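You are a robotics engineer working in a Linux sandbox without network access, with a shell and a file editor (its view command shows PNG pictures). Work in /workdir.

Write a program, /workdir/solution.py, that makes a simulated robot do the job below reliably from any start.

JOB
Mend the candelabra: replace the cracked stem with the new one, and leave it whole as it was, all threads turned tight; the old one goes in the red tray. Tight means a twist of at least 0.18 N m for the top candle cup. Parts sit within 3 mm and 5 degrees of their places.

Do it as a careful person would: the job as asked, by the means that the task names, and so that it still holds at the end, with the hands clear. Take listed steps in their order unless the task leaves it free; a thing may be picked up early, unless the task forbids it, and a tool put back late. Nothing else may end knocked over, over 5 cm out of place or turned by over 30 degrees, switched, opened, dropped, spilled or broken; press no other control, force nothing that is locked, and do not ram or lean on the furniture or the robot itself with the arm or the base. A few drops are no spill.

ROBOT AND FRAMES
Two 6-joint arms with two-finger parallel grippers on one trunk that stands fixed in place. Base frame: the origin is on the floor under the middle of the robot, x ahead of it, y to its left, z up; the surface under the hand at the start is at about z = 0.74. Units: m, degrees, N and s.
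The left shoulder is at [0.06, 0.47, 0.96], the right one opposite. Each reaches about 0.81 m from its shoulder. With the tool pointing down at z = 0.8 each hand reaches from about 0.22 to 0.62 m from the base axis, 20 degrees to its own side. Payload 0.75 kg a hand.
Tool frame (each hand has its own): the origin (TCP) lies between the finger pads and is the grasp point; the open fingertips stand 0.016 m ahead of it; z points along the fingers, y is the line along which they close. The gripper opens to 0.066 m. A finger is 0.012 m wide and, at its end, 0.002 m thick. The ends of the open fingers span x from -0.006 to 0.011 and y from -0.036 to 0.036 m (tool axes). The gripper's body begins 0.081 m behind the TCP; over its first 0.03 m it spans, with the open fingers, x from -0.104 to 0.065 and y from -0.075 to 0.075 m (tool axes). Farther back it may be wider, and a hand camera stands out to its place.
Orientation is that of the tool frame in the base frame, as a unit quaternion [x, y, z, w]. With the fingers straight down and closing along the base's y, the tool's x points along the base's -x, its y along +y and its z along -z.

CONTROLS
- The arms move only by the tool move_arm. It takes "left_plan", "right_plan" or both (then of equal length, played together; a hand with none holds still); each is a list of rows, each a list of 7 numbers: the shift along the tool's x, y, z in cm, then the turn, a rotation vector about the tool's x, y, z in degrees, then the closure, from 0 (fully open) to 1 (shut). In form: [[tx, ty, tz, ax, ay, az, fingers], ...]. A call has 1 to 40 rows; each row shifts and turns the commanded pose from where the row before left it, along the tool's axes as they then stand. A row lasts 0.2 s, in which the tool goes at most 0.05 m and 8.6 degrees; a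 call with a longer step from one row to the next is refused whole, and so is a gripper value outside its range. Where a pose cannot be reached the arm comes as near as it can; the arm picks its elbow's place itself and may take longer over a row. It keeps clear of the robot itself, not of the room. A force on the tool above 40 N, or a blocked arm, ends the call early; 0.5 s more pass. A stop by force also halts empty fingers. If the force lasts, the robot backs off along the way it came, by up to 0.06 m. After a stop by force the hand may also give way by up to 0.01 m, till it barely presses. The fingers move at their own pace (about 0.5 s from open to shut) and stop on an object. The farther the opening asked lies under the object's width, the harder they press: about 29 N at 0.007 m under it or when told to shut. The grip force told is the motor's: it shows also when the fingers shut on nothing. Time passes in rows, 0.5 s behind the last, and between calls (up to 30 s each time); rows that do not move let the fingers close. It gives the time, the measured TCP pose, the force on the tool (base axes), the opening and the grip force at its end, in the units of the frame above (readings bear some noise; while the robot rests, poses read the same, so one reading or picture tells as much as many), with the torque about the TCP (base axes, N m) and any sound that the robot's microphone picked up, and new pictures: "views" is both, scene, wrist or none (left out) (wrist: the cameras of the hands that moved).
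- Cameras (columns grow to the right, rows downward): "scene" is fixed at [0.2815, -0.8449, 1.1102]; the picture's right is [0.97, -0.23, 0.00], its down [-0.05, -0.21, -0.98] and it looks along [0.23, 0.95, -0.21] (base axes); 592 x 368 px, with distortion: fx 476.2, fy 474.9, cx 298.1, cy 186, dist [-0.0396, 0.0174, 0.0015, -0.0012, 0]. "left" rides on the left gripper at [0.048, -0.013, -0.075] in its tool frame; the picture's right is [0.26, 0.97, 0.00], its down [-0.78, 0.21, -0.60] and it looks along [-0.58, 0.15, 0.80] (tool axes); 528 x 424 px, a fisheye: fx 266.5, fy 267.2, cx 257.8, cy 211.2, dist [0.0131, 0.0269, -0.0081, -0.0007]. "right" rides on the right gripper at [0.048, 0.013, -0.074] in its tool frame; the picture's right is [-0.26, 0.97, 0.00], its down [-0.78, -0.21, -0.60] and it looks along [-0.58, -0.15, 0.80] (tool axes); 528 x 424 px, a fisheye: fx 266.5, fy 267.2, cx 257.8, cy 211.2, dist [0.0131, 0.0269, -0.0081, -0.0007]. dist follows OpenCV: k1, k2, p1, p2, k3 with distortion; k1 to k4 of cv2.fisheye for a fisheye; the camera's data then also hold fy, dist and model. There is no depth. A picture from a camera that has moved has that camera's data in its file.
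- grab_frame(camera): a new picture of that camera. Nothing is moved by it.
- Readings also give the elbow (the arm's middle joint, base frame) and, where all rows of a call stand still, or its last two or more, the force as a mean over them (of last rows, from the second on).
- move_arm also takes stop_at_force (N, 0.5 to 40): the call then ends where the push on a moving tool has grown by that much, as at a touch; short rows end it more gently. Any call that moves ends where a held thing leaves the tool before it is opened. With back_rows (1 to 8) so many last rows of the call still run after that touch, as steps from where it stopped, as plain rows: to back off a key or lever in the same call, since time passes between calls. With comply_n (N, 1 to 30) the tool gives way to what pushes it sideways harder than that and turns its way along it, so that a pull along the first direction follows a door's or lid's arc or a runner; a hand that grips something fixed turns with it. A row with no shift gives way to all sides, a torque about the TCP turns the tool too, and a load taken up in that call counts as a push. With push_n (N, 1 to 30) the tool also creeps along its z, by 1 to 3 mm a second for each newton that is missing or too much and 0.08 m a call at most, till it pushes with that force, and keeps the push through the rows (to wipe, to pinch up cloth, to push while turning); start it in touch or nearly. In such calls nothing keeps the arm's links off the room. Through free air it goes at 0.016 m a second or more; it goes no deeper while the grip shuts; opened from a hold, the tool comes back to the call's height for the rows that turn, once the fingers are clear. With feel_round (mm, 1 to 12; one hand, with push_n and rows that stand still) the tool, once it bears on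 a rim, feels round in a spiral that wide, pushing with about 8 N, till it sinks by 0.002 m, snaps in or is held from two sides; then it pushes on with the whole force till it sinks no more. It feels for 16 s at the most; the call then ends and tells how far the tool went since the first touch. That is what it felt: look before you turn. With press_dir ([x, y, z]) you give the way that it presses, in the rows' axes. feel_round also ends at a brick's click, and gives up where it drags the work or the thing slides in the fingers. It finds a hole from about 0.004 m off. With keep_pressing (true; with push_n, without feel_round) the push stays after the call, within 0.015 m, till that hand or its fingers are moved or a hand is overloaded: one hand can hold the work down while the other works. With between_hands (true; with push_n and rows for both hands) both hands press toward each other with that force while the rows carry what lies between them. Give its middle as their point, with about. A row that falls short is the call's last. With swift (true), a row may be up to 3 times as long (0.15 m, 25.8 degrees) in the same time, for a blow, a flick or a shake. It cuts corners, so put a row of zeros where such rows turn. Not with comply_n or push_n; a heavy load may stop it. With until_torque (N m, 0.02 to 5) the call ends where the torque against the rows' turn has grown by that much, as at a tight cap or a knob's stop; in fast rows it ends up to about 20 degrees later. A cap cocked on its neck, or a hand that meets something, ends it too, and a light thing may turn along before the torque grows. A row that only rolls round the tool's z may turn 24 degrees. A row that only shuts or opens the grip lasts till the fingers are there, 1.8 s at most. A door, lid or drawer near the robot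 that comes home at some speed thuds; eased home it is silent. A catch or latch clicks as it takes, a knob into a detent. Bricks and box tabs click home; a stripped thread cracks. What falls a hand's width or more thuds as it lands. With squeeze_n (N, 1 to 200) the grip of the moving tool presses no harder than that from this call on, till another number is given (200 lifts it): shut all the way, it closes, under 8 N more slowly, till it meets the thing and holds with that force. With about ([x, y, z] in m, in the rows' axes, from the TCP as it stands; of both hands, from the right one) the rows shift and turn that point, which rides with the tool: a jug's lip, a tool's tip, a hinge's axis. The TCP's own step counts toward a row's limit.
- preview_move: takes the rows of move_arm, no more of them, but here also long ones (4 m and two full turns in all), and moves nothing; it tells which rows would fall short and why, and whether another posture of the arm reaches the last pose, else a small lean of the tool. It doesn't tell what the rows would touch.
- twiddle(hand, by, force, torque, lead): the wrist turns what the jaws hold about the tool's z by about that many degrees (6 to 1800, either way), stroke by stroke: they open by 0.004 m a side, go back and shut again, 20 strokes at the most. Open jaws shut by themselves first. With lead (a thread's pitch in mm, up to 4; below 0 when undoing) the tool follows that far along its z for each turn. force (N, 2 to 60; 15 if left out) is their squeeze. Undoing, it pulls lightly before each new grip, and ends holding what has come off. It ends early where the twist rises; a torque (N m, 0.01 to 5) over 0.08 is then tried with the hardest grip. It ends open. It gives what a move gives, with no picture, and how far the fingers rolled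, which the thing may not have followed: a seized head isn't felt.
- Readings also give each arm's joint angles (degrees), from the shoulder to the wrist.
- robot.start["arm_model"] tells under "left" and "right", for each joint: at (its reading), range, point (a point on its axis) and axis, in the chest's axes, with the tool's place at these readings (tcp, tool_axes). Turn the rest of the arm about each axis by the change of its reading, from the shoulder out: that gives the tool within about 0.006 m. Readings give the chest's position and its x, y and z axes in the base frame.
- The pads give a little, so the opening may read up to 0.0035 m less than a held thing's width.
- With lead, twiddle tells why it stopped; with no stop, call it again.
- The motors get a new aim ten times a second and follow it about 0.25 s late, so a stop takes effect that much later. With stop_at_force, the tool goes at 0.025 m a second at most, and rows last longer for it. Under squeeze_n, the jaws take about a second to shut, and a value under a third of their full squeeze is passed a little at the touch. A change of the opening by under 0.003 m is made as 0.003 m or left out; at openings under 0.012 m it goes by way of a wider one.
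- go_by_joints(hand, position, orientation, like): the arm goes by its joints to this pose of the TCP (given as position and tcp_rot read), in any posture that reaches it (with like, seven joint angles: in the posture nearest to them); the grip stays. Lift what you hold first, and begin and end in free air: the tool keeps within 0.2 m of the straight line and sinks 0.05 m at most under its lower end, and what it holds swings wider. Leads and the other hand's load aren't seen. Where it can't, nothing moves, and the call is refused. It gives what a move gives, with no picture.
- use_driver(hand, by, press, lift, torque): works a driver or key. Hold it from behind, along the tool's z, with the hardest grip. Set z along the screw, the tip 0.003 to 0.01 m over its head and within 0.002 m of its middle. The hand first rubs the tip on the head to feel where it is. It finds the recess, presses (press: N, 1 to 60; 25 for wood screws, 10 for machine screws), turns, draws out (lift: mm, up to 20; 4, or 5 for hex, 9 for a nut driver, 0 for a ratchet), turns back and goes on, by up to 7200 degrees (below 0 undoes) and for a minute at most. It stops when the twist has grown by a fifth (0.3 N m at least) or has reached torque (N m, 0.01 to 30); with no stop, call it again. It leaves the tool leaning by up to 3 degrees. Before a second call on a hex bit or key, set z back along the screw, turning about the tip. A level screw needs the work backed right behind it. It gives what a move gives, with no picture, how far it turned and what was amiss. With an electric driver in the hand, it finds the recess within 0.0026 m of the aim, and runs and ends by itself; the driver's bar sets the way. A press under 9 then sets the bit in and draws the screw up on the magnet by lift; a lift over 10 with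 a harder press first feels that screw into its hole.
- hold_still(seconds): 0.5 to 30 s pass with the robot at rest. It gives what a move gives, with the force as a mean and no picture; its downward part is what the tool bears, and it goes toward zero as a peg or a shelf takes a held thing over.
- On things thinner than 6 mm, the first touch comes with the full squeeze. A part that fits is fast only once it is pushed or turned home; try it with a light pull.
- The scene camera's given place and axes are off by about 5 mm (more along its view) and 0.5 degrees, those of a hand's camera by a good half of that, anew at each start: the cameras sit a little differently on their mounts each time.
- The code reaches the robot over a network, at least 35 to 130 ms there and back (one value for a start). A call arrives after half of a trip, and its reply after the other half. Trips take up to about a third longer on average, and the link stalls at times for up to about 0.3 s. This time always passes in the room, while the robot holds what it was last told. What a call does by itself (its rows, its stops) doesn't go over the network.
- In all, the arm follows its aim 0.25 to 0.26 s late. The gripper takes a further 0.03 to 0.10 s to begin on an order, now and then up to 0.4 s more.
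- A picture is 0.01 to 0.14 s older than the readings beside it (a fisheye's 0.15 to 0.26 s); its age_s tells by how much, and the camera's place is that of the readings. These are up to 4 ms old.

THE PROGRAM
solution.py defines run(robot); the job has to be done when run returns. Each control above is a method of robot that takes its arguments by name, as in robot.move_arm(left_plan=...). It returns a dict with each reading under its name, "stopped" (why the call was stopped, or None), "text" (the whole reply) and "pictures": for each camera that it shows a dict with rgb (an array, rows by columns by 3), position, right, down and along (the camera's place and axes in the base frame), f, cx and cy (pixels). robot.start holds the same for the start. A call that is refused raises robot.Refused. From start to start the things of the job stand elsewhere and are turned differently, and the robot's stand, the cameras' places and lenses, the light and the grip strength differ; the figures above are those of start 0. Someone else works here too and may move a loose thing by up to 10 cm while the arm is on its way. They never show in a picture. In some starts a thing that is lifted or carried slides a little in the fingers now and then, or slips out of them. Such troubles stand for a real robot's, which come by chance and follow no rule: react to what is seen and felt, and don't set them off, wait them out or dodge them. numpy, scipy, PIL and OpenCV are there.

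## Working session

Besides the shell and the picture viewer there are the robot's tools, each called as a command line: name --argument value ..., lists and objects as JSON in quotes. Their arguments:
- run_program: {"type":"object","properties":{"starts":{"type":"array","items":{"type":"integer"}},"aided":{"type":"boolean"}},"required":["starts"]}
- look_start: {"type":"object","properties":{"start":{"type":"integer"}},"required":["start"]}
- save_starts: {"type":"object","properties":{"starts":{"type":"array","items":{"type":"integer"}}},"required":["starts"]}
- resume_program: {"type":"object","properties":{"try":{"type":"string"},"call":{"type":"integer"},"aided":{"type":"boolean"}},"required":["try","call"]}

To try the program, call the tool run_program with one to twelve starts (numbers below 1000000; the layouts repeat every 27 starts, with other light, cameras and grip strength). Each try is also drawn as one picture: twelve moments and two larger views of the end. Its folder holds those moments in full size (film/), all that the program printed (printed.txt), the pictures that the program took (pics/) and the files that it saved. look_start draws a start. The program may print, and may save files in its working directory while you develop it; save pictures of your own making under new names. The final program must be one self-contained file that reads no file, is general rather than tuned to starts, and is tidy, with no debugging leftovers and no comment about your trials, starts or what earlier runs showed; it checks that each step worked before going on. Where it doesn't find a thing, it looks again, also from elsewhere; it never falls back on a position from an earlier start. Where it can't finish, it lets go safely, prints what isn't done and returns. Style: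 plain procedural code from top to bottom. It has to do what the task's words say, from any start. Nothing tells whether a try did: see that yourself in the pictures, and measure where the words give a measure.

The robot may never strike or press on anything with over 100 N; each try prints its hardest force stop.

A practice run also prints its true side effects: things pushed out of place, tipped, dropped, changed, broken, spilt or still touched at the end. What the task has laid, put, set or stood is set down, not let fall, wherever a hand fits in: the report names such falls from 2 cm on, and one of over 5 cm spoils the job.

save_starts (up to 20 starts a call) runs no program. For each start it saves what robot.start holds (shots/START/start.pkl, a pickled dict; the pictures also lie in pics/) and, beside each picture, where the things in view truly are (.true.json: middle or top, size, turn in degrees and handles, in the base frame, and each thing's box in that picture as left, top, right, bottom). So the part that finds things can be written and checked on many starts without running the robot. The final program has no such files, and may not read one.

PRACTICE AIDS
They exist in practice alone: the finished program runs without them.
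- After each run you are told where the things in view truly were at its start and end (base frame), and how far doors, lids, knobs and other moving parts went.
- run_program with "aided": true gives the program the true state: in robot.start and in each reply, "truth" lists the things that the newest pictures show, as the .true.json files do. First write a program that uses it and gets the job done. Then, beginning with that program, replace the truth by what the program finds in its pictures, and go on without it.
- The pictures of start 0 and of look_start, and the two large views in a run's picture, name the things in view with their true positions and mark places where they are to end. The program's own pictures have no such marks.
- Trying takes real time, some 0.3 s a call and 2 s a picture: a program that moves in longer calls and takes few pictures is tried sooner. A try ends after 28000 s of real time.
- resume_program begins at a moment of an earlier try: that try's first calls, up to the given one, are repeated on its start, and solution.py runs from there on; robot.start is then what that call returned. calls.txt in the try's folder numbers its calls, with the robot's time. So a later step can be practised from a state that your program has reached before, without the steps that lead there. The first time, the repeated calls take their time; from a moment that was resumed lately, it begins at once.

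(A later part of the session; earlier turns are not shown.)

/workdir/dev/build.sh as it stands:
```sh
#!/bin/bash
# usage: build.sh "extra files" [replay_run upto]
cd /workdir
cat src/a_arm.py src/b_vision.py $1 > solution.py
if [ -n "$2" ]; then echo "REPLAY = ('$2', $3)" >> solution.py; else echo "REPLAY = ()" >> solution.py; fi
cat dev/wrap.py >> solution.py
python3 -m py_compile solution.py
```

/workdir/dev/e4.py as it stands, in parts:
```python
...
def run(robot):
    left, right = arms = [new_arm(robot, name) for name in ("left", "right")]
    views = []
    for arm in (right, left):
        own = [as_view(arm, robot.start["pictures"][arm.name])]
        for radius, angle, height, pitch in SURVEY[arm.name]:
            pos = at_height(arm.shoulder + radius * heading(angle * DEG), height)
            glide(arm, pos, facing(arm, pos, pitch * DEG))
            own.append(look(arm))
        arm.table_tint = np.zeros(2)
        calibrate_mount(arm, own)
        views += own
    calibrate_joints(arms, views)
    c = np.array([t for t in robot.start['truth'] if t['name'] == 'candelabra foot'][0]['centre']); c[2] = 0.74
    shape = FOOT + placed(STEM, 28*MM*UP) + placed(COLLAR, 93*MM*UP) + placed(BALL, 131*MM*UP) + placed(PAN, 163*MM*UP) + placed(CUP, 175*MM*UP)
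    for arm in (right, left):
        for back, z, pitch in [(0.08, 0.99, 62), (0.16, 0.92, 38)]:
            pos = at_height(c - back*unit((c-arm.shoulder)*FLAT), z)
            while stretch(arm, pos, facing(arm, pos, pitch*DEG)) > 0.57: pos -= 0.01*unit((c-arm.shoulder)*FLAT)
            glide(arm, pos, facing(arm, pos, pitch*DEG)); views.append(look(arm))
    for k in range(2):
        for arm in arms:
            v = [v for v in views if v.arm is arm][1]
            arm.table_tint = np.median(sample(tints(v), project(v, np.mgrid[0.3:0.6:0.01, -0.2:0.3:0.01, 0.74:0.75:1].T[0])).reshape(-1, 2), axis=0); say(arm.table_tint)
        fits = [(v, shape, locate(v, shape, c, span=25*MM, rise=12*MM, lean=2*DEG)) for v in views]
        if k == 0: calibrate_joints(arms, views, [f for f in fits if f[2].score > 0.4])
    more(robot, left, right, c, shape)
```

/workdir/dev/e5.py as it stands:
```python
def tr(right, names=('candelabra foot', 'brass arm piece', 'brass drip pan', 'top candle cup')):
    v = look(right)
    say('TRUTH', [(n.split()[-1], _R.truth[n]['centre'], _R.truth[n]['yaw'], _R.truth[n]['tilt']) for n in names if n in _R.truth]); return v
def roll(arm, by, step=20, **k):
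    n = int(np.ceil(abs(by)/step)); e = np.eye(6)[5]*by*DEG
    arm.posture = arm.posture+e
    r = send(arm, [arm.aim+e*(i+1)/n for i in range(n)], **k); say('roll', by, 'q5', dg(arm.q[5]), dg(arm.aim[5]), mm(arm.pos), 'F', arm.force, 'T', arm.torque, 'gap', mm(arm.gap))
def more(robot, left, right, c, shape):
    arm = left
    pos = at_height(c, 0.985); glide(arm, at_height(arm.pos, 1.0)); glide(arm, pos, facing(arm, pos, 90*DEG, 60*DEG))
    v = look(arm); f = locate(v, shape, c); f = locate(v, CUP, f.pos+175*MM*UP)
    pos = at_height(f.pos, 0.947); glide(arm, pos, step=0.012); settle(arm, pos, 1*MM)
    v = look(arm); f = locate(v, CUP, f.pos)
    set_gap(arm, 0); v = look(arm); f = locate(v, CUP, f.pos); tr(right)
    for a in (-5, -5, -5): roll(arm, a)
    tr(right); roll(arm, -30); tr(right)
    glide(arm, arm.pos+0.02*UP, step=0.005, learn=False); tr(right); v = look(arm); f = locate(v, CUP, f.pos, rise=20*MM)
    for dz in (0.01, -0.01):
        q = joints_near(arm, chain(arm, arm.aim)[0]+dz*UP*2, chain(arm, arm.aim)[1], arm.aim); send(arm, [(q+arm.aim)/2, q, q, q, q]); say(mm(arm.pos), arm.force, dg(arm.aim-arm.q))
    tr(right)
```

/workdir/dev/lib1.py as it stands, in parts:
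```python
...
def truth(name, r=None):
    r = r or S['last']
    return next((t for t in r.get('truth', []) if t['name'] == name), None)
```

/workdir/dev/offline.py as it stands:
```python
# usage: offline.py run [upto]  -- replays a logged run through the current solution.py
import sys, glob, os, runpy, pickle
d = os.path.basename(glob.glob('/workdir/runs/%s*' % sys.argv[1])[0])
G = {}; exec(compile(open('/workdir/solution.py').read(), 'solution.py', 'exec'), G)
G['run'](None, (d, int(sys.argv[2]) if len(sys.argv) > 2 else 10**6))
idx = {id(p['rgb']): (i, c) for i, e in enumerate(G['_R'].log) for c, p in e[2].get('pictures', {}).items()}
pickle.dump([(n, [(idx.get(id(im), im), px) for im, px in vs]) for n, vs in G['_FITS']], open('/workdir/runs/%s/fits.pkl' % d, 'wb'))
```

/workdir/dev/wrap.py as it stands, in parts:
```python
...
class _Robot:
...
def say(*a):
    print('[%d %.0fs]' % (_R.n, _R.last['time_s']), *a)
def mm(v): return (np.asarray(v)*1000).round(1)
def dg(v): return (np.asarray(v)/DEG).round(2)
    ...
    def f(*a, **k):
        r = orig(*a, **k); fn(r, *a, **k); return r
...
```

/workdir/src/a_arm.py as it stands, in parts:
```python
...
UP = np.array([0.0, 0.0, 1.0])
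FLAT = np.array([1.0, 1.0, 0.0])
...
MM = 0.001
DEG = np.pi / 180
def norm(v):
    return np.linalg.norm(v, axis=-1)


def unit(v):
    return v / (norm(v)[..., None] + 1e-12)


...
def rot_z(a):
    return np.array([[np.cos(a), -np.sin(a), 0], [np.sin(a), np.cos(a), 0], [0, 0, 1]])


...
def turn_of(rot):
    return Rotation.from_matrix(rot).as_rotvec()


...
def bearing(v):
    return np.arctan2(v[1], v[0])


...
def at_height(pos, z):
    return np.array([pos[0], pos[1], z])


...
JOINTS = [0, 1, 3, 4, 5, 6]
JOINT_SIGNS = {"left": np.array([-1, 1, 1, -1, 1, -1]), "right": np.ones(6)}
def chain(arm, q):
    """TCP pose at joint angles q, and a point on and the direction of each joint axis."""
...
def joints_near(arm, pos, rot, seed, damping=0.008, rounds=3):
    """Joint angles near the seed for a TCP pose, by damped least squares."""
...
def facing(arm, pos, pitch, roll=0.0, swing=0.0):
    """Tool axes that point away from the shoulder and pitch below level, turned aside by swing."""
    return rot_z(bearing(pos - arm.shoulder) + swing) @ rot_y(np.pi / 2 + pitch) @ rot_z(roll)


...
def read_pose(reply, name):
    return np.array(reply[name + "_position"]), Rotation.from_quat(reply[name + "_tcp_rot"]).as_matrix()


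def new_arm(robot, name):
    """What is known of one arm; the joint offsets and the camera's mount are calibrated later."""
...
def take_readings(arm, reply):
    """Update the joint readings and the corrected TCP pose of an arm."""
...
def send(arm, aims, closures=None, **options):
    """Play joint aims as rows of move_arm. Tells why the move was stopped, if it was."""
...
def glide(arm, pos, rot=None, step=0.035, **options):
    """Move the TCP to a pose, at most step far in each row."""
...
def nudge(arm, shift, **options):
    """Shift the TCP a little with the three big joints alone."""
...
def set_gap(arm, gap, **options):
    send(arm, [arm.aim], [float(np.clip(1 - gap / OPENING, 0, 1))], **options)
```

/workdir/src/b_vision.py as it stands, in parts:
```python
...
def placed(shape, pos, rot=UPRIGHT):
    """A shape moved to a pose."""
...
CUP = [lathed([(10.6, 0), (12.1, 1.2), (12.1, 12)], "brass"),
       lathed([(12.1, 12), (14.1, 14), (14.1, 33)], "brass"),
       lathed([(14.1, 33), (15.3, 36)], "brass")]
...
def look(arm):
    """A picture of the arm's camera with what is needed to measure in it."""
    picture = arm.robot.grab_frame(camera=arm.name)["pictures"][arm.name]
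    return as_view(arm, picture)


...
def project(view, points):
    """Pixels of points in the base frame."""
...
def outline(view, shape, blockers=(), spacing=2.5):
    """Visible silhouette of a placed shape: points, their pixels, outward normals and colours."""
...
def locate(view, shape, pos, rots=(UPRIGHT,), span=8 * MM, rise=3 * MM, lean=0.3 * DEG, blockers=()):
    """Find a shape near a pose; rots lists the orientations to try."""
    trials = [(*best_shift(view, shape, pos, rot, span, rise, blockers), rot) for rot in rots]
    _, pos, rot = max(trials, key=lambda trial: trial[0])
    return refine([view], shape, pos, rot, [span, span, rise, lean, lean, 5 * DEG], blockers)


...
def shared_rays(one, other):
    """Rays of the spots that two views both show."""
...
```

```bash
cd /workdir && cat > dev/e6.py <<'E'
def more(robot, left, right, c, shape):
    views = VIEWS
    for k, v in enumerate(views):
        others = [o for o in views if o is not v and o is not views[-1]]
        prs = [(o, *shared_rays(v.maps['spots'], o.maps['spots'])) for o in others]
        fit = locate(v, shape, c, span=25*MM, rise=12*MM, lean=2*DEG)
        line = outline(v, placed(shape, fit.pos, fit.rot), spacing=4); pts = (line.points-fit.pos)@fit.rot@rot_z(-bearing(fit.rot[:,0]))
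        def res(x):
            pos, rot = chain(v.arm, v.q+v.arm.offset+x*DEG)[:2]; cam = Record(picture=v.picture, pos=pos+rot@v.arm.eye, rot=rot@v.arm.eye_rot)
            out = []
            for o, a, b in prs:
                base = unit(cam.pos-o.pos); a = a@cam.rot.T; b = b@o.rot.T
                out.append(266*(np.cross(a,b)@base)/np.hypot(norm(np.cross(a,base)), norm(np.cross(b,base))))
            out.append(((project(cam, pts+[.3973,.0985,.74])-line.pixels)*line.normals).sum(1)/2)
            return np.concatenate(out)
        r = least_squares(lambda x: np.r_[res(x), x/1.0], np.zeros(6), loss='soft_l1', f_scale=0.5)
        print('V', k, v.arm.name[0], dg(v.q).round(0), r.x.round(2), len(r.fun), np.median(abs(res(0*r.x))).round(2), np.median(abs(res(r.x))).round(2))
E
sed -i 's/^    more(robot, left, right, c, shape)/    globals()["VIEWS"] = views; more(robot, left, right, c, shape)/' dev/e4.py; dev/build.sh "dev/e4.py dev/e6.py"; python3 dev/offline.py 006 22 2>&1 | grep "^V"
```

```text
V 0 r [ 62.  23.  57.   0. 101.  61.] [ 0.17 -0.04  0.51 -0.28 -0.55  0.2 ] 503 0.19 0.13
V 1 r [66.  6. 84. -0. 76. -0.] [-0.03  0.01 -0.11  0.09  0.06 -0.03] 580 0.2 0.15
V 2 r [ 27.  -7. 102.   1.  62.  -1.] [ 0.17 -1.65  3.77  0.08 -3.54  0.28] 503 0.15 0.27
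V 3 r [ 52.  -4. 114.   0.  27.  -0.] [-0.06 -0.06  0.12  0.17 -0.14 -0.16] 676 0.19 0.15
V 4 l [-51.   8.  78.   0.  94. -50.] [ 0.04  0.03 -0.18  0.01  0.23 -0.1 ] 694 0.23 0.16
V 5 l [-62. -11. 104.   0.  69.   0.] [ 0.07  0.03  0.29 -0.02 -0.42  0.1 ] 611 0.19 0.17
V 6 l [-20.  -0.  92.  -1.  77.   0.] [-0.18 -0.12  0.23  0.18 -0.16 -0.48] 621 0.2 0.16
V 7 l [ -5. -20. 122.  -1.  44.   1.] [-0.96  3.01 -9.57  1.78 10.76 -2.83] 387 0.24 0.27
V 8 l [-42. -27. 133.   0.  31.  -0.] [ 0.05  0.21 -0.02 -0.29 -0.24  0.31] 779 0.2 0.17
V 9 r [59. 29. 69.  2. 56.  0.] [ 0.04  0.1  -0.29 -0.06  0.31  0.1 ] 663 0.17 0.13
V 10 r [ 58.  13. 119.  -1.  -4.   3.] [-0.03  0.06  0.01 -0.01 -0.11  0.01] 345 0.13 0.04
V 11 l [-49.  -3. 113.   3.  41.  -2.] [ 0.18 -0.11 -0.02 -0.46  0.09  0.62] 835 0.26 0.18
V 12 l [-49. -14. 153.   1. -12.  -1.] [ 0.15 -0.03 -0.09 -5.2   0.13  4.97] 643 3.18 0.21
```

```bash
cd /workdir && cat > dev/e6.py <<'E'
def more(robot, left, right, c, shape):
    for k, v in enumerate(VIEWS):
        a0 = new_arm(robot, v.arm.name); p = v.picture
        pos, rot = chain(v.arm, v.q)[:2]
        cam = np.column_stack([p[k] for k in ("right", "down", "along")])
        print('V', k, v.arm.name[0], dg(v.q).round(1), mm(p['position']-pos-rot@a0.eye), dg(turn_of(cam@(rot@a0.eye_rot).T)))
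E
dev/build.sh "dev/e4.py dev/e6.py"; python3 dev/offline.py 006 22 2>&1 | grep "^V"; python3 - <<'E'
import pickle, numpy as np
np.set_printoptions(suppress=True, precision=2, linewidth=200)
L=pickle.load(open('/workdir/runs/006_start11/log.pkl','rb'))
print(np.array(L[21][1]['left_plan']))
E
```

```text
V 0 r [ 61.5  23.2  56.8   0.  100.9  61.3] [-0.1 -0.1 -0. ] [ 0.03 -0.    0.01]
V 1 r [66.2  6.3 83.5 -0.2 76.4 -0.2] [-0.6 -0.3 -0.1] [-0.06  0.    0.03]
V 2 r [ 27.3  -7.5 101.8   0.9  61.8  -0.7] [-0.6  0.2 -0.2] [-0.02  0.01  0.02]
V 3 r [ 51.9  -4.2 113.8   0.5  26.7  -0.5] [-0.3  0.1 -0.3] [-0.01 -0.01  0.03]
V 4 l [-50.5   8.4  78.2   0.   94.2 -50.3] [-0.  -0.2 -0.1] [ 0.05 -0.04  0.06]
V 5 l [-62.  -11.5 104.5   0.1  69.1   0.2] [-1.2  1.5  0.2] [-0.08 -0.14  0.12]
V 6 l [-19.5  -0.1  91.5  -0.6  77.    0.4] [-1.1  0.1  0.4] [ 0.02 -0.11  0.1 ]
V 7 l [ -4.5 -20.4 121.9  -1.1  43.8   0.8] [-0.8 -0.3 -0. ] [-0.06 -0.06  0.14]
V 8 l [-42.1 -26.8 133.3   0.3  31.2  -0.3] [-1.7  0.7 -0.5] [-0.1  -0.07  0.13]
V 9 r [58.5 28.6 69.2  1.7 55.6  0.5] [-0.7 -0.  -0.1] [-0.03  0.    0.05]
V 10 r [ 58.5  12.8 119.4  -1.2  -3.8   2.9] [-0.4 -0.2 -0.2] [-0.05 -0.06  0.05]
V 11 l [-48.8  -2.5 112.9   2.7  41.   -2.4] [-1.1  0.7 -0. ] [-0.09 -0.2   0.05]
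V 12 l [-49.2 -14.1 153.2   1.2 -11.8  -0.9] [-1.2  0.9 -0.6] [-0.16  0.02  0.25]
[[ 1.56 -0.21  0.13  0.33 -3.1   0.32  0.  ]
 [ 1.32 -0.08  0.16  0.26 -3.    0.09  0.  ]
 [ 1.33 -0.09  0.09  0.27 -3.    0.08  0.  ]
 [ 1.33 -0.1   0.02  0.27 -3.    0.06  0.  ]
 [ 1.33 -0.11 -0.06  0.28 -3.    0.04  0.  ]
 [ 1.32 -0.12 -0.13  0.29 -3.01  0.03  0.  ]
 [ 1.3  -0.13 -0.2   0.32 -3.01 -0.27  0.  ]
 [ 1.7  -0.13 -0.01  0.33 -2.17  0.25  0.  ]
 [ 0.    0.    0.    0.    0.    0.    0.  ]
 [-0.57  0.08 -0.08 -0.11 -0.73 -0.2   0.  ]]
```

```bash
cd /workdir && python3 - <<'E'
s=open('dev/e5.py').read()
s=s.replace("    arm = left\n","""    arm = left
    for z, pitch in [(0.92, 38), (0.92, 48), (0.92, 60), (0.92, 38), (0.85, 35), (0.92, 38)]:
        pos = at_height(c - 0.16*unit((c-arm.shoulder)*FLAT), z); glide(arm, pos, facing(arm, pos, pitch*DEG)); v = look(arm); VIEWS.append(v); locate(v, shape, c, span=20*MM, rise=8*MM, lean=2*DEG)
""")
open('dev/e5.py','w').write(s)
E
dev/build.sh "dev/e4.py dev/e5.py"
```

```text
(no output)
```

run_program --starts '[11]' --aided true

```text
start 11: the program ran to its end; ended at 79 s after 59 calls; force stops 0; side effects: candle cup is still touched; candle old does not stay where it was left; candle cup does not stay where it was left; picture: runs/007_start11/film.png
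truly, at the start (base frame, m): candelabra foot middle [0.398, 0.098, 0.833], turned -41.0 degrees; new stem middle [0.466, 0.265, 0.773], turned -113.0 degrees; brass collar middle [0.398, 0.098, 0.84], turned -41.0 degrees; brass arm piece middle [0.398, 0.098, 0.87], turned -41.0 degrees; white china ball middle [0.398, 0.098, 0.887], turned -41.0 degrees; brass drip pan middle [0.398, 0.098, 0.909], turned -41.0 degrees; top candle cup middle [0.398, 0.098, 0.933], turned -41.0 degrees; cracked stem middle [0.398, 0.098, 0.8], turned -41.0 degrees; scrap tray top [0.496, -0.159, 0.744], turned -94.0 degrees; red tray middle [0.496, -0.159, 0.754], turned -94.0 degrees; cedar ring middle [0.335, 0.505, 0.79], turned -81.0 degrees
truly, at the end (base frame, m): candelabra foot middle [0.397, 0.101, 0.844], turned -39.0 degrees; new stem middle [0.466, 0.265, 0.773], turned -113.0 degrees; brass collar middle [0.397, 0.101, 0.852], turned -39.0 degrees; brass arm piece middle [0.397, 0.101, 0.882], turned -39.0 degrees; white china ball middle [0.397, 0.101, 0.899], turned -39.0 degrees; brass drip pan middle [0.397, 0.1, 0.921], turned -39.0 degrees; top candle cup middle [0.397, 0.1, 0.945], turned 6.0 degrees; cracked stem middle [0.397, 0.101, 0.812], turned -39.0 degrees; scrap tray top [0.496, -0.159, 0.744], turned -94.0 degrees; red tray middle [0.496, -0.159, 0.754], turned -94.0 degrees; folded grey shorts middle [0.336, -0.432, 0.763], turned -89.0 degrees; cedar ring middle [0.335, 0.505, 0.79], turned -81.0 degrees; box leaflet middle [0.779, 0.295, 0.873], turned -90.0 degrees
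 real 154 s cpu 11
```

```bash
cd /workdir && awk '/fit#26/{f=1} f' runs/007_start11/out.txt | cut -c1-230 | sed 's/  */ /g'
```

```text
[22 35s] fit#26 l brass9 [397.8 99.6 740.1] tilt [-0.2 -0.2] yaw -1 sc 0.64 sup 0.83 n 342
[22 35s] fit#27 l brass9 [390.7 93.2 739.3] tilt [0.3 0.3] yaw -1 sc 0.59 sup 0.81 n 323
[23 41s] mv l 1 [290.1 216.3 920.9] err [-0.4 -0.1 0.9] dq [-0.15 -0.2 0.06 -0.94 -0.04 1.02] q [-49. -14. 152. 1. -11. -0.] F [-0.1 -0.2 0.6] gap 65.9
[24 41s] fit#28 l brass9 [398. 99.1 740. ] tilt [-0.3 -0. ] yaw 0 sc 0.59 sup 0.80 n 322
[25 43s] mv l 3 [289.4 215. 919.2] err [-1. -1.4 -0.8] dq [-0.24 0.22 -0.11 -0.69 0.07 0.69] q [-49. -14. 145. 1. 6. -0.] F [ 0. -0.5 -1.8] gap 65.9
[26 43s] fit#29 l brass9 [391. 92.8 740.3] tilt [0.5 0.6] yaw -1 sc 0.58 sup 0.78 n 321
[27 45s] mv l 3 [290.9 216.1 920.7] err [ 0.5 -0.3 0.7] dq [-0.09 -0.06 -0. 0.45 -0.16 -0.38] q [-49. -12. 137. 3. 23. -3.] F [-0.5 0.2 0.1] gap 65.9
[28 45s] fit#30 l brass9 [397.7 100.3 740.3] tilt [-0. -0.5] yaw -0 sc 0.57 sup 0.80 n 322
[29 47s] mv l 5 [291.1 215.5 921.3] err [ 0.6 -1. 1.3] dq [-0.01 -0.02 -0.22 0.14 0.09 -0.03] q [-49. -14. 152. 3. -11. -2.] F [ 1.5 -1.6 0.1] gap 65.9
[30 47s] fit#31 l brass9 [391. 93. 739.8] tilt [0.4 0.4] yaw -1 sc 0.59 sup 0.82 n 323
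[31 49s] mv l 5 [291.8 215.4 851.5] err [ 1.4 -1.1 1.5] dq [ 0.2 -0.08 -0.22 0.42 -0.01 -0.58] q [-49. 6. 157. 3. -39. -3.] F [ 0. 0.4 -0.2] gap 65.9
[32 49s] fit#32 l brass9 [398.2 100. 740.2] tilt [-0.1 -0.5] yaw -1 sc 0.54 sup 0.84 n 341
[33 52s] mv l 5 [290.9 215.9 920.5] err [ 0.5 -0.5 0.5] dq [ 0.03 0.1 0.04 0.33 -0.47 -0.19] q [-49. -14. 152. 3. -12. -3.] F [ 0.6 0.5 -1.5] gap 65.9
[34 52s] fit#33 l brass9 [398.1 99. 739.9] tilt [-0.2 -0.2] yaw 1 sc 0.59 sup 0.79 n 322
[35 54s] mv l 4 [ 290.3 216. 1000.5] err [-0.6 0.1 0.5] dq [-0.16 -0.16 -0.06 0.79 0.3 -0.49] q [-49. -27. 143. 4. 11. -3.] F [-0.6 1.2 -1.1] gap 65.9
[36 58s] mv l 13 [399.2 98.8 981.7] err [ 1.2 0.8 -3.3] dq [ 0.3 0.49 -0.18 -0.37 0.2 0.28] q [-49. 31. 60. 2. 88. 58.] F [-1.9 3.2 -1.5] gap 65.9
[37 58s] fit#34 l brass9 [398.3 99.5 740.5] tilt [-0.1 -0.4] yaw 0 sc 0.74 sup 0.68 n 331
[37 58s] fit#35 l brass3 [397.8 100.1 918.6] tilt [0. 0.4] yaw -0 sc 0.71 sup 0.81 n 129
[38 60s] mv l 3 [398.7 101. 943.3] err [ 0.9 0.9 -3.7] dq [ 0.18 0.57 -0.25 -0.08 0.27 0.22] q [-49. 31. 67. 3. 81. 58.] F [-1.3 2.3 -1.1] gap 65.9
[39 61s] mv l 1 [399.5 100.3 943.6] err [ 0.9 0.7 -3.4] dq [ 0.13 0.47 -0.12 0.01 0.08 0.21] q [-49. 31. 67. 3. 81. 58.] F [ 1.3 -1.5 0. ] gap 65.9
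[40 62s] mv l 1 [397. 99.9 944. ] err [-0.9 0. -3. ] dq [-0.11 0.31 0.05 0.08 0.09 -0.05] q [-49. 31. 67. 3. 81. 58.] F [-1. 0.3 -1.8] gap 65.9
[41 63s] mv l 1 [398.2 98.6 947.3] err [ 0.4 -1.1 0.3] dq [-0.06 0.22 -0.43 0.02 0.19 -0.06] q [-49. 31. 67. 3. 81. 58.] F [ 1.9 -1.6 1.4] gap 65.9
[42 65s] mv l 1 [397.4 99.1 946.5] err [-0.8 -0.5 -0.5] dq [-0.11 0.16 -0.17 0.02 0.24 -0.07] q [-49. 31. 67. 3. 81. 58.] F [ 0.3 -0.9 -0.3] gap 65.9
[43 66s] mv l 1 [397.5 98.9 946.7] err [-0.8 -0.5 -0.3] dq [-0.11 0.04 -0.01 0.02 0.04 -0.04] q [-49. 31. 67. 3. 81. 58.] F [-0.7 0.7 -1. ] gap 65.9
[44 66s] fit#36 l brass3 [397.8 99.7 916.9] tilt [0.1 0.6] yaw -1 sc 0.76 sup 0.87 n 164
[45 68s] gap l 0 -> 28.1 [397.7 99.1 947. ]
[46 68s] fit#37 l brass3 [397.6 99.6 916.5] tilt [0.3 0.4] yaw -0 sc 0.70 sup 0.80 n 135
[47 68s] TRUTH [('foot', [0.398, 0.098, 0.833], -41.0, 0), ('piece', [0.398, 0.098, 0.87], -41.0, 0), ('pan', [0.398, 0.098, 0.909], -41.0, 0), ('cup', [0.398, 0.098, 0.933], -41.0, 0)]
[48 69s] roll -5 q5 54.3 53.06 [397.8 99.3 946.8] F [-2.5 2.6 0.2] T [-0.02 -0.26 -0.11] gap 28.1
[49 70s] roll -5 q5 48.97 48.06 [397.9 99.2 946.9] F [-0.7 0.2 -1.1] T [-0.08 -0.03 -0.07] gap 28.1
[50 71s] roll -5 q5 43.56 43.06 [397.9 99.3 946.9] F [-0.4 0. 0.7] T [-0.12 -0.11 -0.09] gap 28.1
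[51 71s] TRUTH [('foot', [0.398, 0.098, 0.833], -40.0, 0), ('piece', [0.398, 0.098, 0.87], -40.0, 0), ('pan', [0.398, 0.098, 0.909], -40.0, 0), ('cup', [0.398, 0.098, 0.933], -26.0, 0)]
[52 72s] roll -30 q5 13.49 13.06 [397.4 99.2 947. ] F [ 0.1 -0.9 0.9] T [-0.02 -0.05 -0.08] gap 28.1
[53 72s] TRUTH [('foot', [0.398, 0.098, 0.833], -40.0, 0), ('piece', [0.398, 0.098, 0.87], -40.0, 0), ('pan', [0.398, 0.098, 0.909], -40.0, 0), ('cup', [0.398, 0.098, 0.933], 4.0, 0)]
[54 74s] mv l 5 [394.4 102.1 956.7] err [ -3. 2.9 -10.4] dq [-0.01 0.56 1.05 -0.05 -0. -0.08] q [-49. 31. 65. 3. 84. 13.] F [ -1.1 2.2 -14. ] gap 28.1
[55 74s] TRUTH [('foot', [0.395, 0.103, 0.842], -39.0, 1), ('piece', [0.395, 0.102, 0.879], -39.0, 1), ('pan', [0.396, 0.102, 0.918], -39.0, 1), ('cup', [0.396, 0.101, 0.942], 5.0, 1)]
[56 74s] fit#38 l brass3 [393.6 102.7 926.4] tilt [-0.2 0.1] yaw 0 sc 0.65 sup 0.74 n 143
[57 77s] [393.8 102.5 972.1] [ -3.69 3.98 -16.07] [ 0.08 -1.52 -1.17 -0.01 -0.05 0.24]
[58 78s] [395.5 101.3 959.1] [ 1.03 -1.22 -12.37] [ 0.04 -1.31 -0.17 -0.02 -0.39 0.05]
[59 78s] TRUTH [('foot', [0.397, 0.101, 0.844], -39.0, 0), ('piece', [0.397, 0.101, 0.882], -39.0, 0), ('pan', [0.397, 0.1, 0.921], -39.0, 0), ('cup', [0.397, 0.1, 0.945], 6.0, 0)]
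```

```bash
cd /workdir && python3 - <<'E'
import pickle, numpy as np, cv2
L=pickle.load(open('/workdir/runs/007_start11/log.pkl','rb'))
a,b=[L[i][2]['pictures']['left']['rgb'].astype(np.float32).mean(2) for i in (30,34)]
g=lambda x: np.clip(255*(x/200)**0.6,0,255)
im=np.dstack([g(a),g(b),g(b)]).astype(np.uint8)[::-1,::-1]
cv2.imwrite('dev/m.png',cv2.resize(im,None,fx=1.7,fy=1.7))
E
```

```text
(no output)
```

View /workdir/dev/m.png

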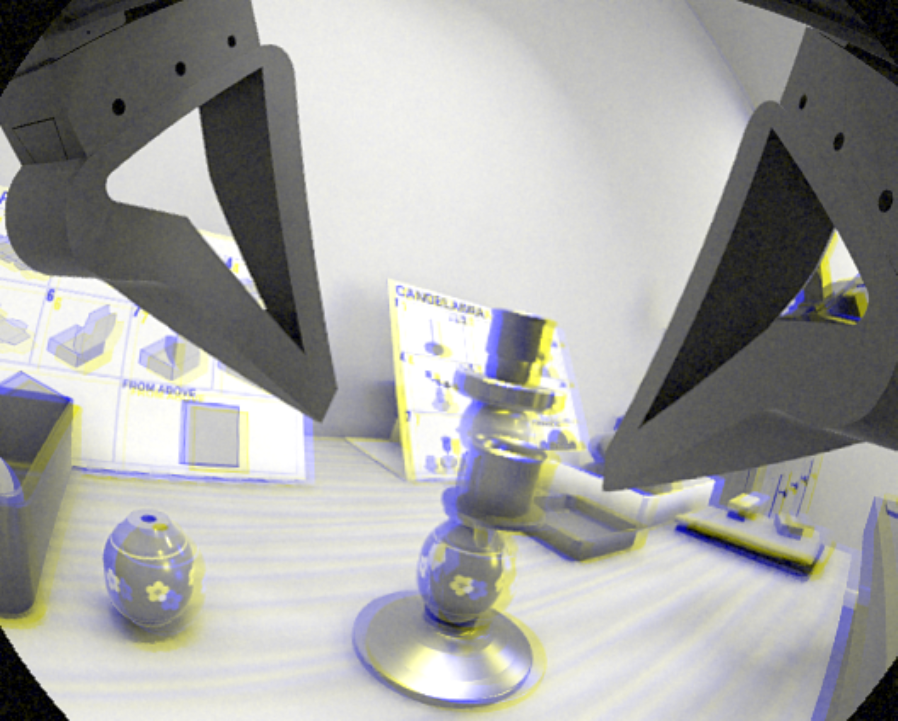

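```bash
cd /workdir && python3 - <<'E'
s=open('dev/e5.py').read()
s=s[:s.index("    pos = at_height(c, 0.985)")]
s+='''    side = np.cross(UP, unit((c-arm.shoulder)*FLAT))
    for r in (0, 1.5, -1.5, 5, -5):
        for d in (12, 0, -12, 0):
            p = pos + d*MM*side; glide(arm, p, facing(arm, p, 38*DEG, r*DEG), step=0.004); v = look(arm); f = locate(v, shape, c, span=20*MM, rise=8*MM, lean=2*DEG)
            say('STATE roll', r, 'd', d, 'yz %.2f lat %.1f tilt %.2f z %.1f' % (arm.rot[2,1]/DEG, (f.pos-c)@side/MM, f.rot[:,2]@side/DEG, f.pos[2]/MM), dg(arm.aim-arm.q))
'''
open('dev/e7.py','w').write(s)
E
dev/build.sh "dev/e4.py dev/e7.py" 007_start11 34
```

```text
(no output)
```

resume_program --try "007_start11" --call 34 --aided true

```text
start 11: the program ran to its end; ended at 104 s after 40 calls; force stops 0; side effects: none; picture: runs/008_start11/film.png
truly, at the start (base frame, m): candelabra foot middle [0.398, 0.098, 0.833], turned -41.0 degrees; new stem middle [0.466, 0.265, 0.773], turned -113.0 degrees; brass collar middle [0.398, 0.098, 0.84], turned -41.0 degrees; brass arm piece middle [0.398, 0.098, 0.87], turned -41.0 degrees; white china ball middle [0.398, 0.098, 0.887], turned -41.0 degrees; brass drip pan middle [0.398, 0.098, 0.909], turned -41.0 degrees; top candle cup middle [0.398, 0.098, 0.933], turned -41.0 degrees; cracked stem middle [0.398, 0.098, 0.8], turned -41.0 degrees; scrap tray top [0.496, -0.159, 0.744], turned -94.0 degrees; red tray middle [0.496, -0.159, 0.754], turned -94.0 degrees; cedar ring middle [0.335, 0.505, 0.79], turned -81.0 degrees
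truly, at the end (base frame, m): candelabra foot middle [0.398, 0.098, 0.833], turned -41.0 degrees; new stem middle [0.466, 0.265, 0.773], turned -113.0 degrees; brass collar middle [0.398, 0.098, 0.84], turned -41.0 degrees; brass arm piece middle [0.398, 0.098, 0.87], turned -41.0 degrees; white china ball middle [0.398, 0.098, 0.887], turned -41.0 degrees; brass drip pan middle [0.398, 0.098, 0.909], turned -41.0 degrees; top candle cup middle [0.398, 0.098, 0.933], turned -41.0 degrees; cracked stem middle [0.398, 0.098, 0.8], turned -41.0 degrees; scrap tray top [0.496, -0.159, 0.744], turned -94.0 degrees; red tray middle [0.496, -0.159, 0.754], turned -94.0 degrees; cedar ring middle [0.335, 0.505, 0.79], turned -81.0 degrees; folded orange t-shirt middle [0.336, 0.51, 0.771], turned -89.0 degrees; folded red t-shirt middle [0.335, 0.502, 0.75], turned -91.0 degrees; blue shorts middle [0.571, 0.48, 0.775], its own corners (two of the hem, then the upper outer ends) [[0.522, 0.496, 0.745], [0.564, 0.38, 0.745], [0.605, 0.428, 0.745], [0.602, 0.473, 0.745]], the middle of its top edge [0.665, 0.509, 0.749], 26% lying open; tub middle [0.567, 0.48, 0.777], turned -90.0 degrees; folded grey shorts middle [0.336, -0.432, 0.763], turned -89.0 degrees
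 real 81 s cpu 14
```

```bash
cd /workdir && grep STATE runs/008*/out.txt | sed 's/  */ /g'
```

```text
[36 64s] STATE roll 0 d 12 yz -0.20 lat 1.0 tilt -0.30 z 739.8 [ 0.3 -0.2 -0.18 0.29 -0.29 0.12]
[38 66s] STATE roll 0 d 0 yz -0.00 lat 0.9 tilt -0.33 z 740.1 [ 0.02 0.23 -0.11 -0.52 0.16 0.66]
[40 68s] STATE roll 0 d -12 yz 0.07 lat 1.1 tilt -0.30 z 740.2 [-0.11 -0.1 -0.17 0.57 0.12 -0.38]
[42 70s] STATE roll 0 d 0 yz -0.07 lat 0.8 tilt -0.28 z 740.0 [-0.21 -0.01 -0.06 -2.23 -0.02 2.17]
[44 72s] STATE roll 1.5 d 12 yz 1.27 lat 0.8 tilt -0.38 z 739.8 [ 0. 0.03 -0.09 -0.51 -0.05 0.5 ]
[46 74s] STATE roll 1.5 d 0 yz 1.44 lat 1.2 tilt -0.28 z 740.1 [ 0.28 -0.01 -0.35 2.22 0.1 -2.08]
[48 76s] STATE roll 1.5 d -12 yz 1.35 lat 0.8 tilt -0.26 z 739.8 [ 0.06 -0.04 0.17 0.38 -0.19 -0.4 ]
[50 78s] STATE roll 1.5 d 0 yz 1.00 lat 0.6 tilt -0.27 z 740.2 [-0.03 0.18 0.18 -1.23 0.23 1.36]
[52 81s] STATE roll -1.5 d 12 yz -1.35 lat 0.7 tilt -0.25 z 740.2 [ 0.1 0.04 -0.03 -0.53 0.14 0.78]
[54 83s] STATE roll -1.5 d 0 yz -1.01 lat 1.1 tilt -0.26 z 740.1 [-0.01 0.04 0.01 0.72 0.08 -0.66]
[56 85s] STATE roll -1.5 d -12 yz -1.08 lat 0.6 tilt -0.36 z 740.0 [-0.12 -0.03 0.06 -1.96 -0.12 1.66]
[58 87s] STATE roll -1.5 d 0 yz -1.21 lat 0.4 tilt -0.30 z 740.2 [-0.1 0.04 0.04 0.77 0.37 -0.51]
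[60 89s] STATE roll 5 d 12 yz 3.95 lat 0.5 tilt -0.25 z 739.8 [ 0.06 0.18 -0.04 0.35 -0.24 -0.19]
[62 91s] STATE roll 5 d 0 yz 3.93 lat 0.7 tilt -0.26 z 739.9 [ 0.04 0.03 0.06 0.61 -0.15 -0.38]
[64 94s] STATE roll 5 d -12 yz 4.15 lat 0.8 tilt -0.30 z 740.0 [-0.25 0.09 0.09 -2.32 0.15 1.87]
[66 96s] STATE roll 5 d 0 yz 3.90 lat 1.2 tilt -0.36 z 739.9 [ 0.05 0.06 0.03 -0.39 -0.07 0.54]
[68 98s] STATE roll -5 d 12 yz -3.82 lat 0.7 tilt -0.24 z 739.9 [ 0.19 -0. 0.09 0.91 0.1 -0.74]
[70 100s] STATE roll -5 d 0 yz -3.98 lat 0.3 tilt -0.28 z 740.0 [ 0.13 0.13 0.08 -1.16 0.02 1.19]
[72 102s] STATE roll -5 d -12 yz -4.02 lat 0.8 tilt -0.30 z 739.9 [ 0.14 0.19 -0.07 0.07 -0.21 0.22]
[74 104s] STATE roll -5 d 0 yz -3.93 lat 0.6 tilt -0.27 z 739.9 [-0.08 -0.03 -0.08 0.33 0.05 -0.08]
```

```bash
cd /workdir && python3 - <<'E'
import pickle, numpy as np
L=pickle.load(open('/workdir/runs/007_start11/log.pkl','rb'))
print(L[0][2]['arm_model']['left'])
for i in range(19,35):
    r=L[i][2]
    if L[i][0]=='move_arm': print(i, len(L[i][1]['left_plan']), r['time_s'], r['left_joint angles'], r['left_tcp_rot'], r['left_torque'], r['left_elbow'])
    else:
        p=r['pictures']['left']; print('   ', p['age_s'], np.round(p['position'],4), np.round(p['along'],4), np.round(p['right'],4))
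E
sed -n 19,34p runs/007_start11/calls.txt | cut -c1-60
```

```text
{'at': [50.46, 8.43, 0.0, 78.25, 0.02, 94.2, 50.28], 'range': [[-175.0, 175.0], [-104.0, 70.0], [0.0, 0.0], [2.0, 178.0], [-175.0, 175.0], [-105.0, 126.0], [-175.0, 175.0]], 'point': [[0.06, 0.47, -0.048], [0.06, 0.47, 0.0], [0.06, 0.47, 0.0], [0.1255, 0.3907, 0.288], [0.2526, 0.2367, 0.2996], [0.3161, 0.1597, 0.3054], [0.3151, 0.1609, 0.2007]], 'axis': [[0.0, 0.0, -1.0], [0.7712, 0.6366, 0.0], [0.0, 0.0, 0.0], [0.7712, 0.6366, 0.0], [-0.6355, 0.7699, -0.058], [0.7712, 0.6366, -0.0003], [0.0101, -0.0116, 0.9999]], 'slides': [False, False, False, False, False, False, False], 'tcp': [0.3142, 0.162, 0.1057], 'tool_axes': [[-1.0, 0.0023, 0.0093], [0.0024, 0.9999, 0.0116], [-0.0093, 0.0116, -0.9999]]}
19 6 31.6 [48.9, -2.7, 0.0, 112.5, -3.2, 41.7, 2.6] [0.394, 0.885, -0.086, 0.233] [-0.03, -0.09, 0.02] [0.09, 0.4361, 1.262]
    0.2 [0.2815 0.2053 1.027 ] [ 0.723 -0.547 -0.422] [ 0.5649  0.8197 -0.0946]
21 10 34.6 [48.7, -14.2, 0.0, 152.7, -4.6, -11.1, 4.0] [0.376, 0.813, -0.187, 0.403] [0.0, 0.01, 0.03] [0.0488, 0.4819, 1.2648]
    0.178 [0.2168 0.2717 0.9262] [ 0.7547 -0.6554 -0.027 ] [ 0.6375  0.7425 -0.2056]
23 3 40.8 [49.3, -14.3, 0.0, 152.2, -0.9, -11.1, 0.4] [0.376, 0.812, -0.185, 0.407] [0.1, 0.04, -0.01] [0.0488, 0.4819, 1.2648]
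    0.201 [0.2177 0.269  0.9284] [ 0.756  -0.6544 -0.0178] [ 0.6384  0.743  -0.2014]
25 5 42.8 [49.2, -14.1, 0.0, 145.5, -0.8, 5.9, 0.3] [0.391, 0.845, -0.15, 0.333] [-0.09, -0.08, -0.02] [0.05, 0.4822, 1.265]
    0.208 [0.2206 0.2672 0.9418] [ 0.7463 -0.6361 -0.1957] [ 0.6138  0.7716 -0.1671]
27 5 44.7 [49.1, -11.6, 0.0, 137.0, -3.2, 23.5, 2.6] [0.399, 0.876, -0.102, 0.249] [-0.06, -0.06, -0.02] [0.0591, 0.4722, 1.2661]
    0.206 [0.2272 0.2634 0.9591] [ 0.7213 -0.577  -0.383 ] [ 0.5833  0.8043 -0.1133]
29 7 47.0 [49.0, -14.1, 0.0, 152.0, -2.9, -10.9, 2.3] [0.376, 0.811, -0.187, 0.406] [0.06, 0.11, -0.01] [0.0499, 0.482, 1.265]
    0.183 [0.2188 0.2686 0.9286] [ 0.7545 -0.6561 -0.0194] [ 0.6394  0.7414 -0.2038]
31 7 49.3 [48.8, 6.3, 0.0, 156.7, -3.1, -39.3, 2.8] [0.369, 0.801, -0.21, 0.422] [-0.08, -0.12, -0.03] [0.121, 0.4009, 1.2522]
    0.191 [0.2163 0.2667 0.8546] [ 0.7501 -0.6606  0.0304] [ 0.6473  0.7243 -0.2372]
33 7 51.7 [48.9, -14.0, 0.0, 152.2, -3.4, -11.5, 2.7] [0.376, 0.811, -0.189, 0.407] [0.03, -0.01, -0.01] [0.0499, 0.4808, 1.265]
    0.192 [0.2183 0.2689 0.9276] [ 0.7545 -0.6561 -0.0162] [ 0.6397  0.7407 -0.2056]
19 31.6 s move_arm
20 31.9 s grab_frame
21 34.6 s move_arm
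22 34.7 s grab_frame
23 40.8 s move_arm
24 41.0 s grab_frame
25 42.8 s move_arm
26 42.9 s grab_frame
27 44.7 s move_arm
28 44.8 s grab_frame
29 47.0 s move_arm
30 47.1 s grab_frame
31 49.3 s move_arm
32 49.5 s grab_frame
33 51.7 s move_arm
34 51.9 s grab_frame
```

```bash
cd /workdir && python3 - <<'E'
s=open('dev/e5.py').read()
s=s[:s.index("    pos = at_height(c, 0.985)")]
s+='''    side = np.cross(UP, unit((c-arm.shoulder)*FLAT))
    def st(tag):
        v = look(arm); f = locate(v, shape, c, span=20*MM, rise=8*MM, lean=2*DEG)
        say('STATE', tag, 'lat %.1f tilt %.2f z %.1f' % ((f.pos-c)@side/MM, f.rot[:,2]@side/DEG, f.pos[2]/MM), dg(arm.q).round(1))
    def go(z, pitch, **k):
        p = at_height(pos, z); glide(arm, p, facing(arm, p, pitch*DEG), **k)
    go(0.92, 48); st('cross+'); st('again'); take_readings(arm, robot.hold_still(seconds=1)); st('held')
    send(arm, [arm.aim]); st('zero row')
    go(0.92, 38); st('cross-'); take_readings(arm, robot.hold_still(seconds=0.5)); st('held')
    for z in (0.94, 0.955, 0.97, 0.985, 1.0): go(z, 38, step=0.005); st(z)
    go(0.92, 38, step=0.005); st('slow down')
    go(1.0, 38); st('fast up')
'''
open('dev/e7.py','w').write(s)
E
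dev/build.sh "dev/e4.py dev/e7.py" 007_start11 34
```

```text
(no output)
```

resume_program --try "007_start11" --call 34 --aided true

```text
start 11: the program ran to its end; ended at 89 s after 25 calls; force stops 0; side effects: none; picture: runs/009_start11/film.png
truly, at the start (base frame, m): candelabra foot middle [0.398, 0.098, 0.833], turned -41.0 degrees; new stem middle [0.466, 0.265, 0.773], turned -113.0 degrees; brass collar middle [0.398, 0.098, 0.84], turned -41.0 degrees; brass arm piece middle [0.398, 0.098, 0.87], turned -41.0 degrees; white china ball middle [0.398, 0.098, 0.887], turned -41.0 degrees; brass drip pan middle [0.398, 0.098, 0.909], turned -41.0 degrees; top candle cup middle [0.398, 0.098, 0.933], turned -41.0 degrees; cracked stem middle [0.398, 0.098, 0.8], turned -41.0 degrees; scrap tray top [0.496, -0.159, 0.744], turned -94.0 degrees; red tray middle [0.496, -0.159, 0.754], turned -94.0 degrees; cedar ring middle [0.335, 0.505, 0.79], turned -81.0 degrees
truly, at the end (base frame, m): candelabra foot middle [0.398, 0.098, 0.833], turned -41.0 degrees; new stem middle [0.466, 0.265, 0.773], turned -113.0 degrees; brass collar middle [0.398, 0.098, 0.84], turned -41.0 degrees; brass arm piece middle [0.398, 0.098, 0.87], turned -41.0 degrees; white china ball middle [0.398, 0.098, 0.887], turned -41.0 degrees; brass drip pan middle [0.398, 0.098, 0.909], turned -41.0 degrees; top candle cup middle [0.398, 0.098, 0.933], turned -41.0 degrees; cracked stem middle [0.398, 0.098, 0.8], turned -41.0 degrees; scrap tray top [0.496, -0.159, 0.744], turned -94.0 degrees; red tray middle [0.496, -0.159, 0.754], turned -94.0 degrees; cedar ring middle [0.335, 0.505, 0.79], turned -81.0 degrees; folded orange t-shirt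 middle [0.336, 0.51, 0.771], turned -89.0 degrees; folded red t-shirt middle [0.335, 0.502, 0.75], turned -91.0 degrees; folded grey shorts middle [0.336, -0.432, 0.763], turned -89.0 degrees; cedar block middle [0.295, -0.435, 0.779], turned -73.0 degrees; brush middle [0.37, -0.435, 0.784], turned -88.0 degrees
 real 61 s cpu 13
```

```bash
cd /workdir && grep -E 'STATE|!!' runs/009*/out.txt | sed 's/  */ /g'
```

```text
[36 64s] STATE cross+ lat -7.3 tilt 0.57 z 739.6 [-49.2 -14.4 145.8 5.2 5.6 -5. ]
[37 64s] STATE again lat -5.9 tilt 0.48 z 739.7 [-49.2 -14.4 145.8 5.2 5.6 -5. ]
[39 66s] STATE held lat 3.2 tilt -0.43 z 739.4 [-49.2 -14.3 145.7 4.9 5.6 -4.8]
[41 67s] STATE zero row lat 3.3 tilt -0.41 z 739.8 [-49.2 -14.4 145.7 4.9 5.6 -4.8]
[43 69s] STATE cross- lat -12.0 tilt 0.60 z 740.2 [-49.2 -13.8 152.1 0.2 -10.7 0.2]
[45 71s] STATE held lat -1.3 tilt -0.36 z 739.7 [-49.2 -13.8 152.1 0.2 -10.7 0.2]
[47 73s] STATE 0.94 lat 1.0 tilt -0.18 z 740.4 [-48.7 -18.4 150.4 3.4 -5.2 -2.8]
[49 75s] STATE 0.955 lat 4.4 tilt -0.20 z 740.6 [-48.9 -21.1 148.8 5.5 -1. -5. ]
[51 77s] STATE 0.97 lat 1.2 tilt -0.40 z 740.3 [-49.2 -23.4 147. 2.8 3.6 -2. ]
[53 79s] STATE 0.985 lat 3.8 tilt -0.34 z 739.1 [-48.9 -25.4 145.3 4.1 7.2 -3.9]
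[55 81s] STATE 1.0 lat 3.1 tilt -0.44 z 739.4 [-49.1 -27. 143.3 3.4 10.6 -3.1]
[57 86s] STATE slow down lat -0.0 tilt -0.66 z 739.9 [-49.1 -14.2 152.6 0.5 -10.9 -0.3]
[59 88s] STATE fast up lat -12.9 tilt 0.63 z 740.1 [-48.7 -27.1 143.2 2.9 11.2 -2.4]
```

```bash
cd /workdir && cat > dev/t1.py <<'E'
import pickle, sys, re
exec(open('src/a_arm.py').read())
np.set_printoptions(suppress=True, precision=2, linewidth=200)
for run in ('008','009'):
    L=pickle.load(open('/workdir/runs/%s_start11/log.pkl'%run,'rb'))
    arm=new_arm(Record(start=L[0][2]),'left')
    lat={int(re.match(r'\[(\d+)',l).group(1)):re.search(r'lat (\S+) tilt (\S+)',l).groups() for l in open('/workdir/runs/%s_start11/out.txt'%run) if 'STATE' in l}
    for i,(n,k,r) in enumerate(L):
        if 'left_position' in r: last=r
        if i in lat and (run=='009' or i<52):
            q=np.array(last['left_joint angles'])[JOINTS]*JOINT_SIGNS['left']*DEG
            p,R=chain(arm,q)[:2]; p2,R2=read_pose(last,'left'); pic=r['pictures']['left']
            C=np.column_stack([pic[k] for k in ("right","down","along")])@arm.eye_rot.T
            print(run,i,lat[i],q[[0,3,4,5]]/DEG,'pose-fk',R.T@(p2-p)/MM,turn_of(R.T@R2)/DEG,'pic-fk',turn_of(R.T@C)/DEG)
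E
python3 dev/t1.py | sed 's/  */ /g'
```

```text
008 36 ('1.0', '-0.30') [-47.2 2.5 -10.6 -2.3] pose-fk [-0.29 -0.38 -0.16] [-0.01 -0.11 -0.04] pic-fk [-0.07 -0.17 -0.09]
008 38 ('0.9', '-0.33') [-48.9 3.3 -11.2 -2.7] pose-fk [ 0.13 -0.05 0.07] [-0.02 -0.04 -0.12] pic-fk [-0.06 -0.06 -0.06]
008 40 ('1.1', '-0.30') [-50.8 2.1 -11.1 -1.7] pose-fk [-0.97 0.01 0.05] [ 0.01 -0.09 0.11] pic-fk [-0.08 -0.24 -0.06]
008 42 ('0.8', '-0.28') [-48.8 4.9 -10.9 -4.2] pose-fk [-0.8 -0.09 0.15] [-0.08 -0.16 -0.02] pic-fk [-0.05 -0.24 -0.01]
008 44 ('0.8', '-0.38') [-47. 3.5 -10.9 -1.3] pose-fk [-0.74 0.08 0.15] [-0.02 -0.18 -0.05] pic-fk [-0.03 -0.25 0.03]
008 46 ('1.2', '-0.28') [-49.3 0.4 -11.1 1.6] pose-fk [-0.62 0.08 0.2 ] [-0.05 -0.09 -0.12] pic-fk [-0.08 -0.14 -0.09]
008 48 ('0.8', '-0.26') [-51.1 2. -10.8 0.1] pose-fk [-0.26 0.14 -0.03] [-0.04 -0.04 -0.09] pic-fk [-0.09 -0.18 -0.06]
008 50 ('0.6', '-0.27') [-48.9 3.8 -11.3 -1.9] pose-fk [ 0.46 -0.51 0.05] [ 0.07 0.04 -0.02] pic-fk [-0.06 -0.03 -0.05]
009 36 ('-7.3', '0.57') [-49.2 5.2 5.6 -5. ] pose-fk [-0.55 -0.21 -0.29] [-0.07 -0.07 -0.1 ] pic-fk [-0.08 -0.21 0.01]
009 37 ('-5.9', '0.48') [-49.2 5.2 5.6 -5. ] pose-fk [-0.55 -0.21 -0.29] [-0.07 -0.07 -0.1 ] pic-fk [-0.08 -0.21 0.02]
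009 39 ('3.2', '-0.43') [-49.2 4.9 5.6 -4.8] pose-fk [ 0.18 -0.32 -0.26] [0.04 0. 0.06] pic-fk [-0.06 -0.11 -0.1 ]
009 41 ('3.3', '-0.41') [-49.2 4.9 5.6 -4.8] pose-fk [ 0.57 -0.32 0.06] [-0.01 0.12 -0.08] pic-fk [-0.06 -0.02 -0.1 ]
009 43 ('-12.0', '0.60') [-49.2 0.2 -10.7 0.2] pose-fk [-0.27 -0.26 -0.11] [-0.03 -0.14 -0.02] pic-fk [-0.05 -0.18 -0.05]
009 45 ('-1.3', '-0.36') [-49.2 0.2 -10.7 0.2] pose-fk [-0.35 -0.26 -0.17] [-0.03 -0.14 -0.02] pic-fk [-0.06 -0.21 -0.08]
009 47 ('1.0', '-0.18') [-48.7 3.4 -5.2 -2.8] pose-fk [-0.09 -0.22 0.09] [ 0.08 -0.02 0.1 ] pic-fk [-0.05 -0.11 -0.06]
009 49 ('4.4', '-0.20') [-48.9 5.5 -1. -5. ] pose-fk [0.04 0.05 0.16] [-0.1 -0.01 -0.05] pic-fk [-0.12 0.03 0.1 ]
009 51 ('1.2', '-0.40') [-49.1 2.8 3.6 -2. ] pose-fk [-0.69 -0.59 -0.03] [ 0.04 -0.11 -0.02] pic-fk [-0.02 -0.28 -0.09]
009 53 ('3.8', '-0.34') [-48.8 4.1 7.2 -3.9] pose-fk [ 0.13 -0.45 0.01] [ 0.03 0.07 -0.06] pic-fk [-0.06 -0.15 0.05]
009 55 ('3.1', '-0.44') [-49.1 3.4 10.6 -3.1] pose-fk [-0.09 0.2 0.28] [-0. 0.07 -0.14] pic-fk [-0.09 -0.11 -0.18]
009 57 ('-0.0', '-0.66') [-49.1 0.5 -10.9 -0.3] pose-fk [ 0.03 -0.05 0.03] [ 0.02 0.01 -0.05] pic-fk [-0.05 -0.16 -0.35]
009 59 ('-12.9', '0.63') [-48.7 2.9 11.2 -2.4] pose-fk [-0.43 0.08 0.01] [-0.01 -0.17 -0.03] pic-fk [-0.1 -0.22 0.06]
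```

```bash
cd /workdir
python3 - <<'E'
s=open('dev/e5.py').read()
s=s[:s.index("    glide(arm, arm.pos+0.02*UP")]
s+='''    def st():
        v = tr(right, ('candelabra foot', 'brass drip pan', 'top candle cup')); locate(v, CUP, np.array(_R.truth['top candle cup']['centre'])-18*MM*UP, lean=2*DEG)
    roll(arm, -180); st()
    for k in range(4):
        set_gap(arm, 0.04); roll(arm, 330); set_gap(arm, 0); roll(arm, -330); st()
        a0 = arm.aim; z0 = arm.pos[2]
        q = joints_near(arm, chain(arm, arm.aim)[0]+0.016*UP, chain(arm, arm.aim)[1], arm.aim); send(arm, [(q+arm.aim)/2, q, q, q]); say('pull', mm(arm.pos), arm.force)
        if arm.pos[2]-z0 > 0.004: st(); look(arm); break
        send(arm, [a0, a0]); nudge(arm, 0*UP)
'''
open('dev/e7.py','w').write(s)
E
dev/build.sh "dev/e4.py dev/e7.py" 007_start11 53
```

```text
(no output)
```

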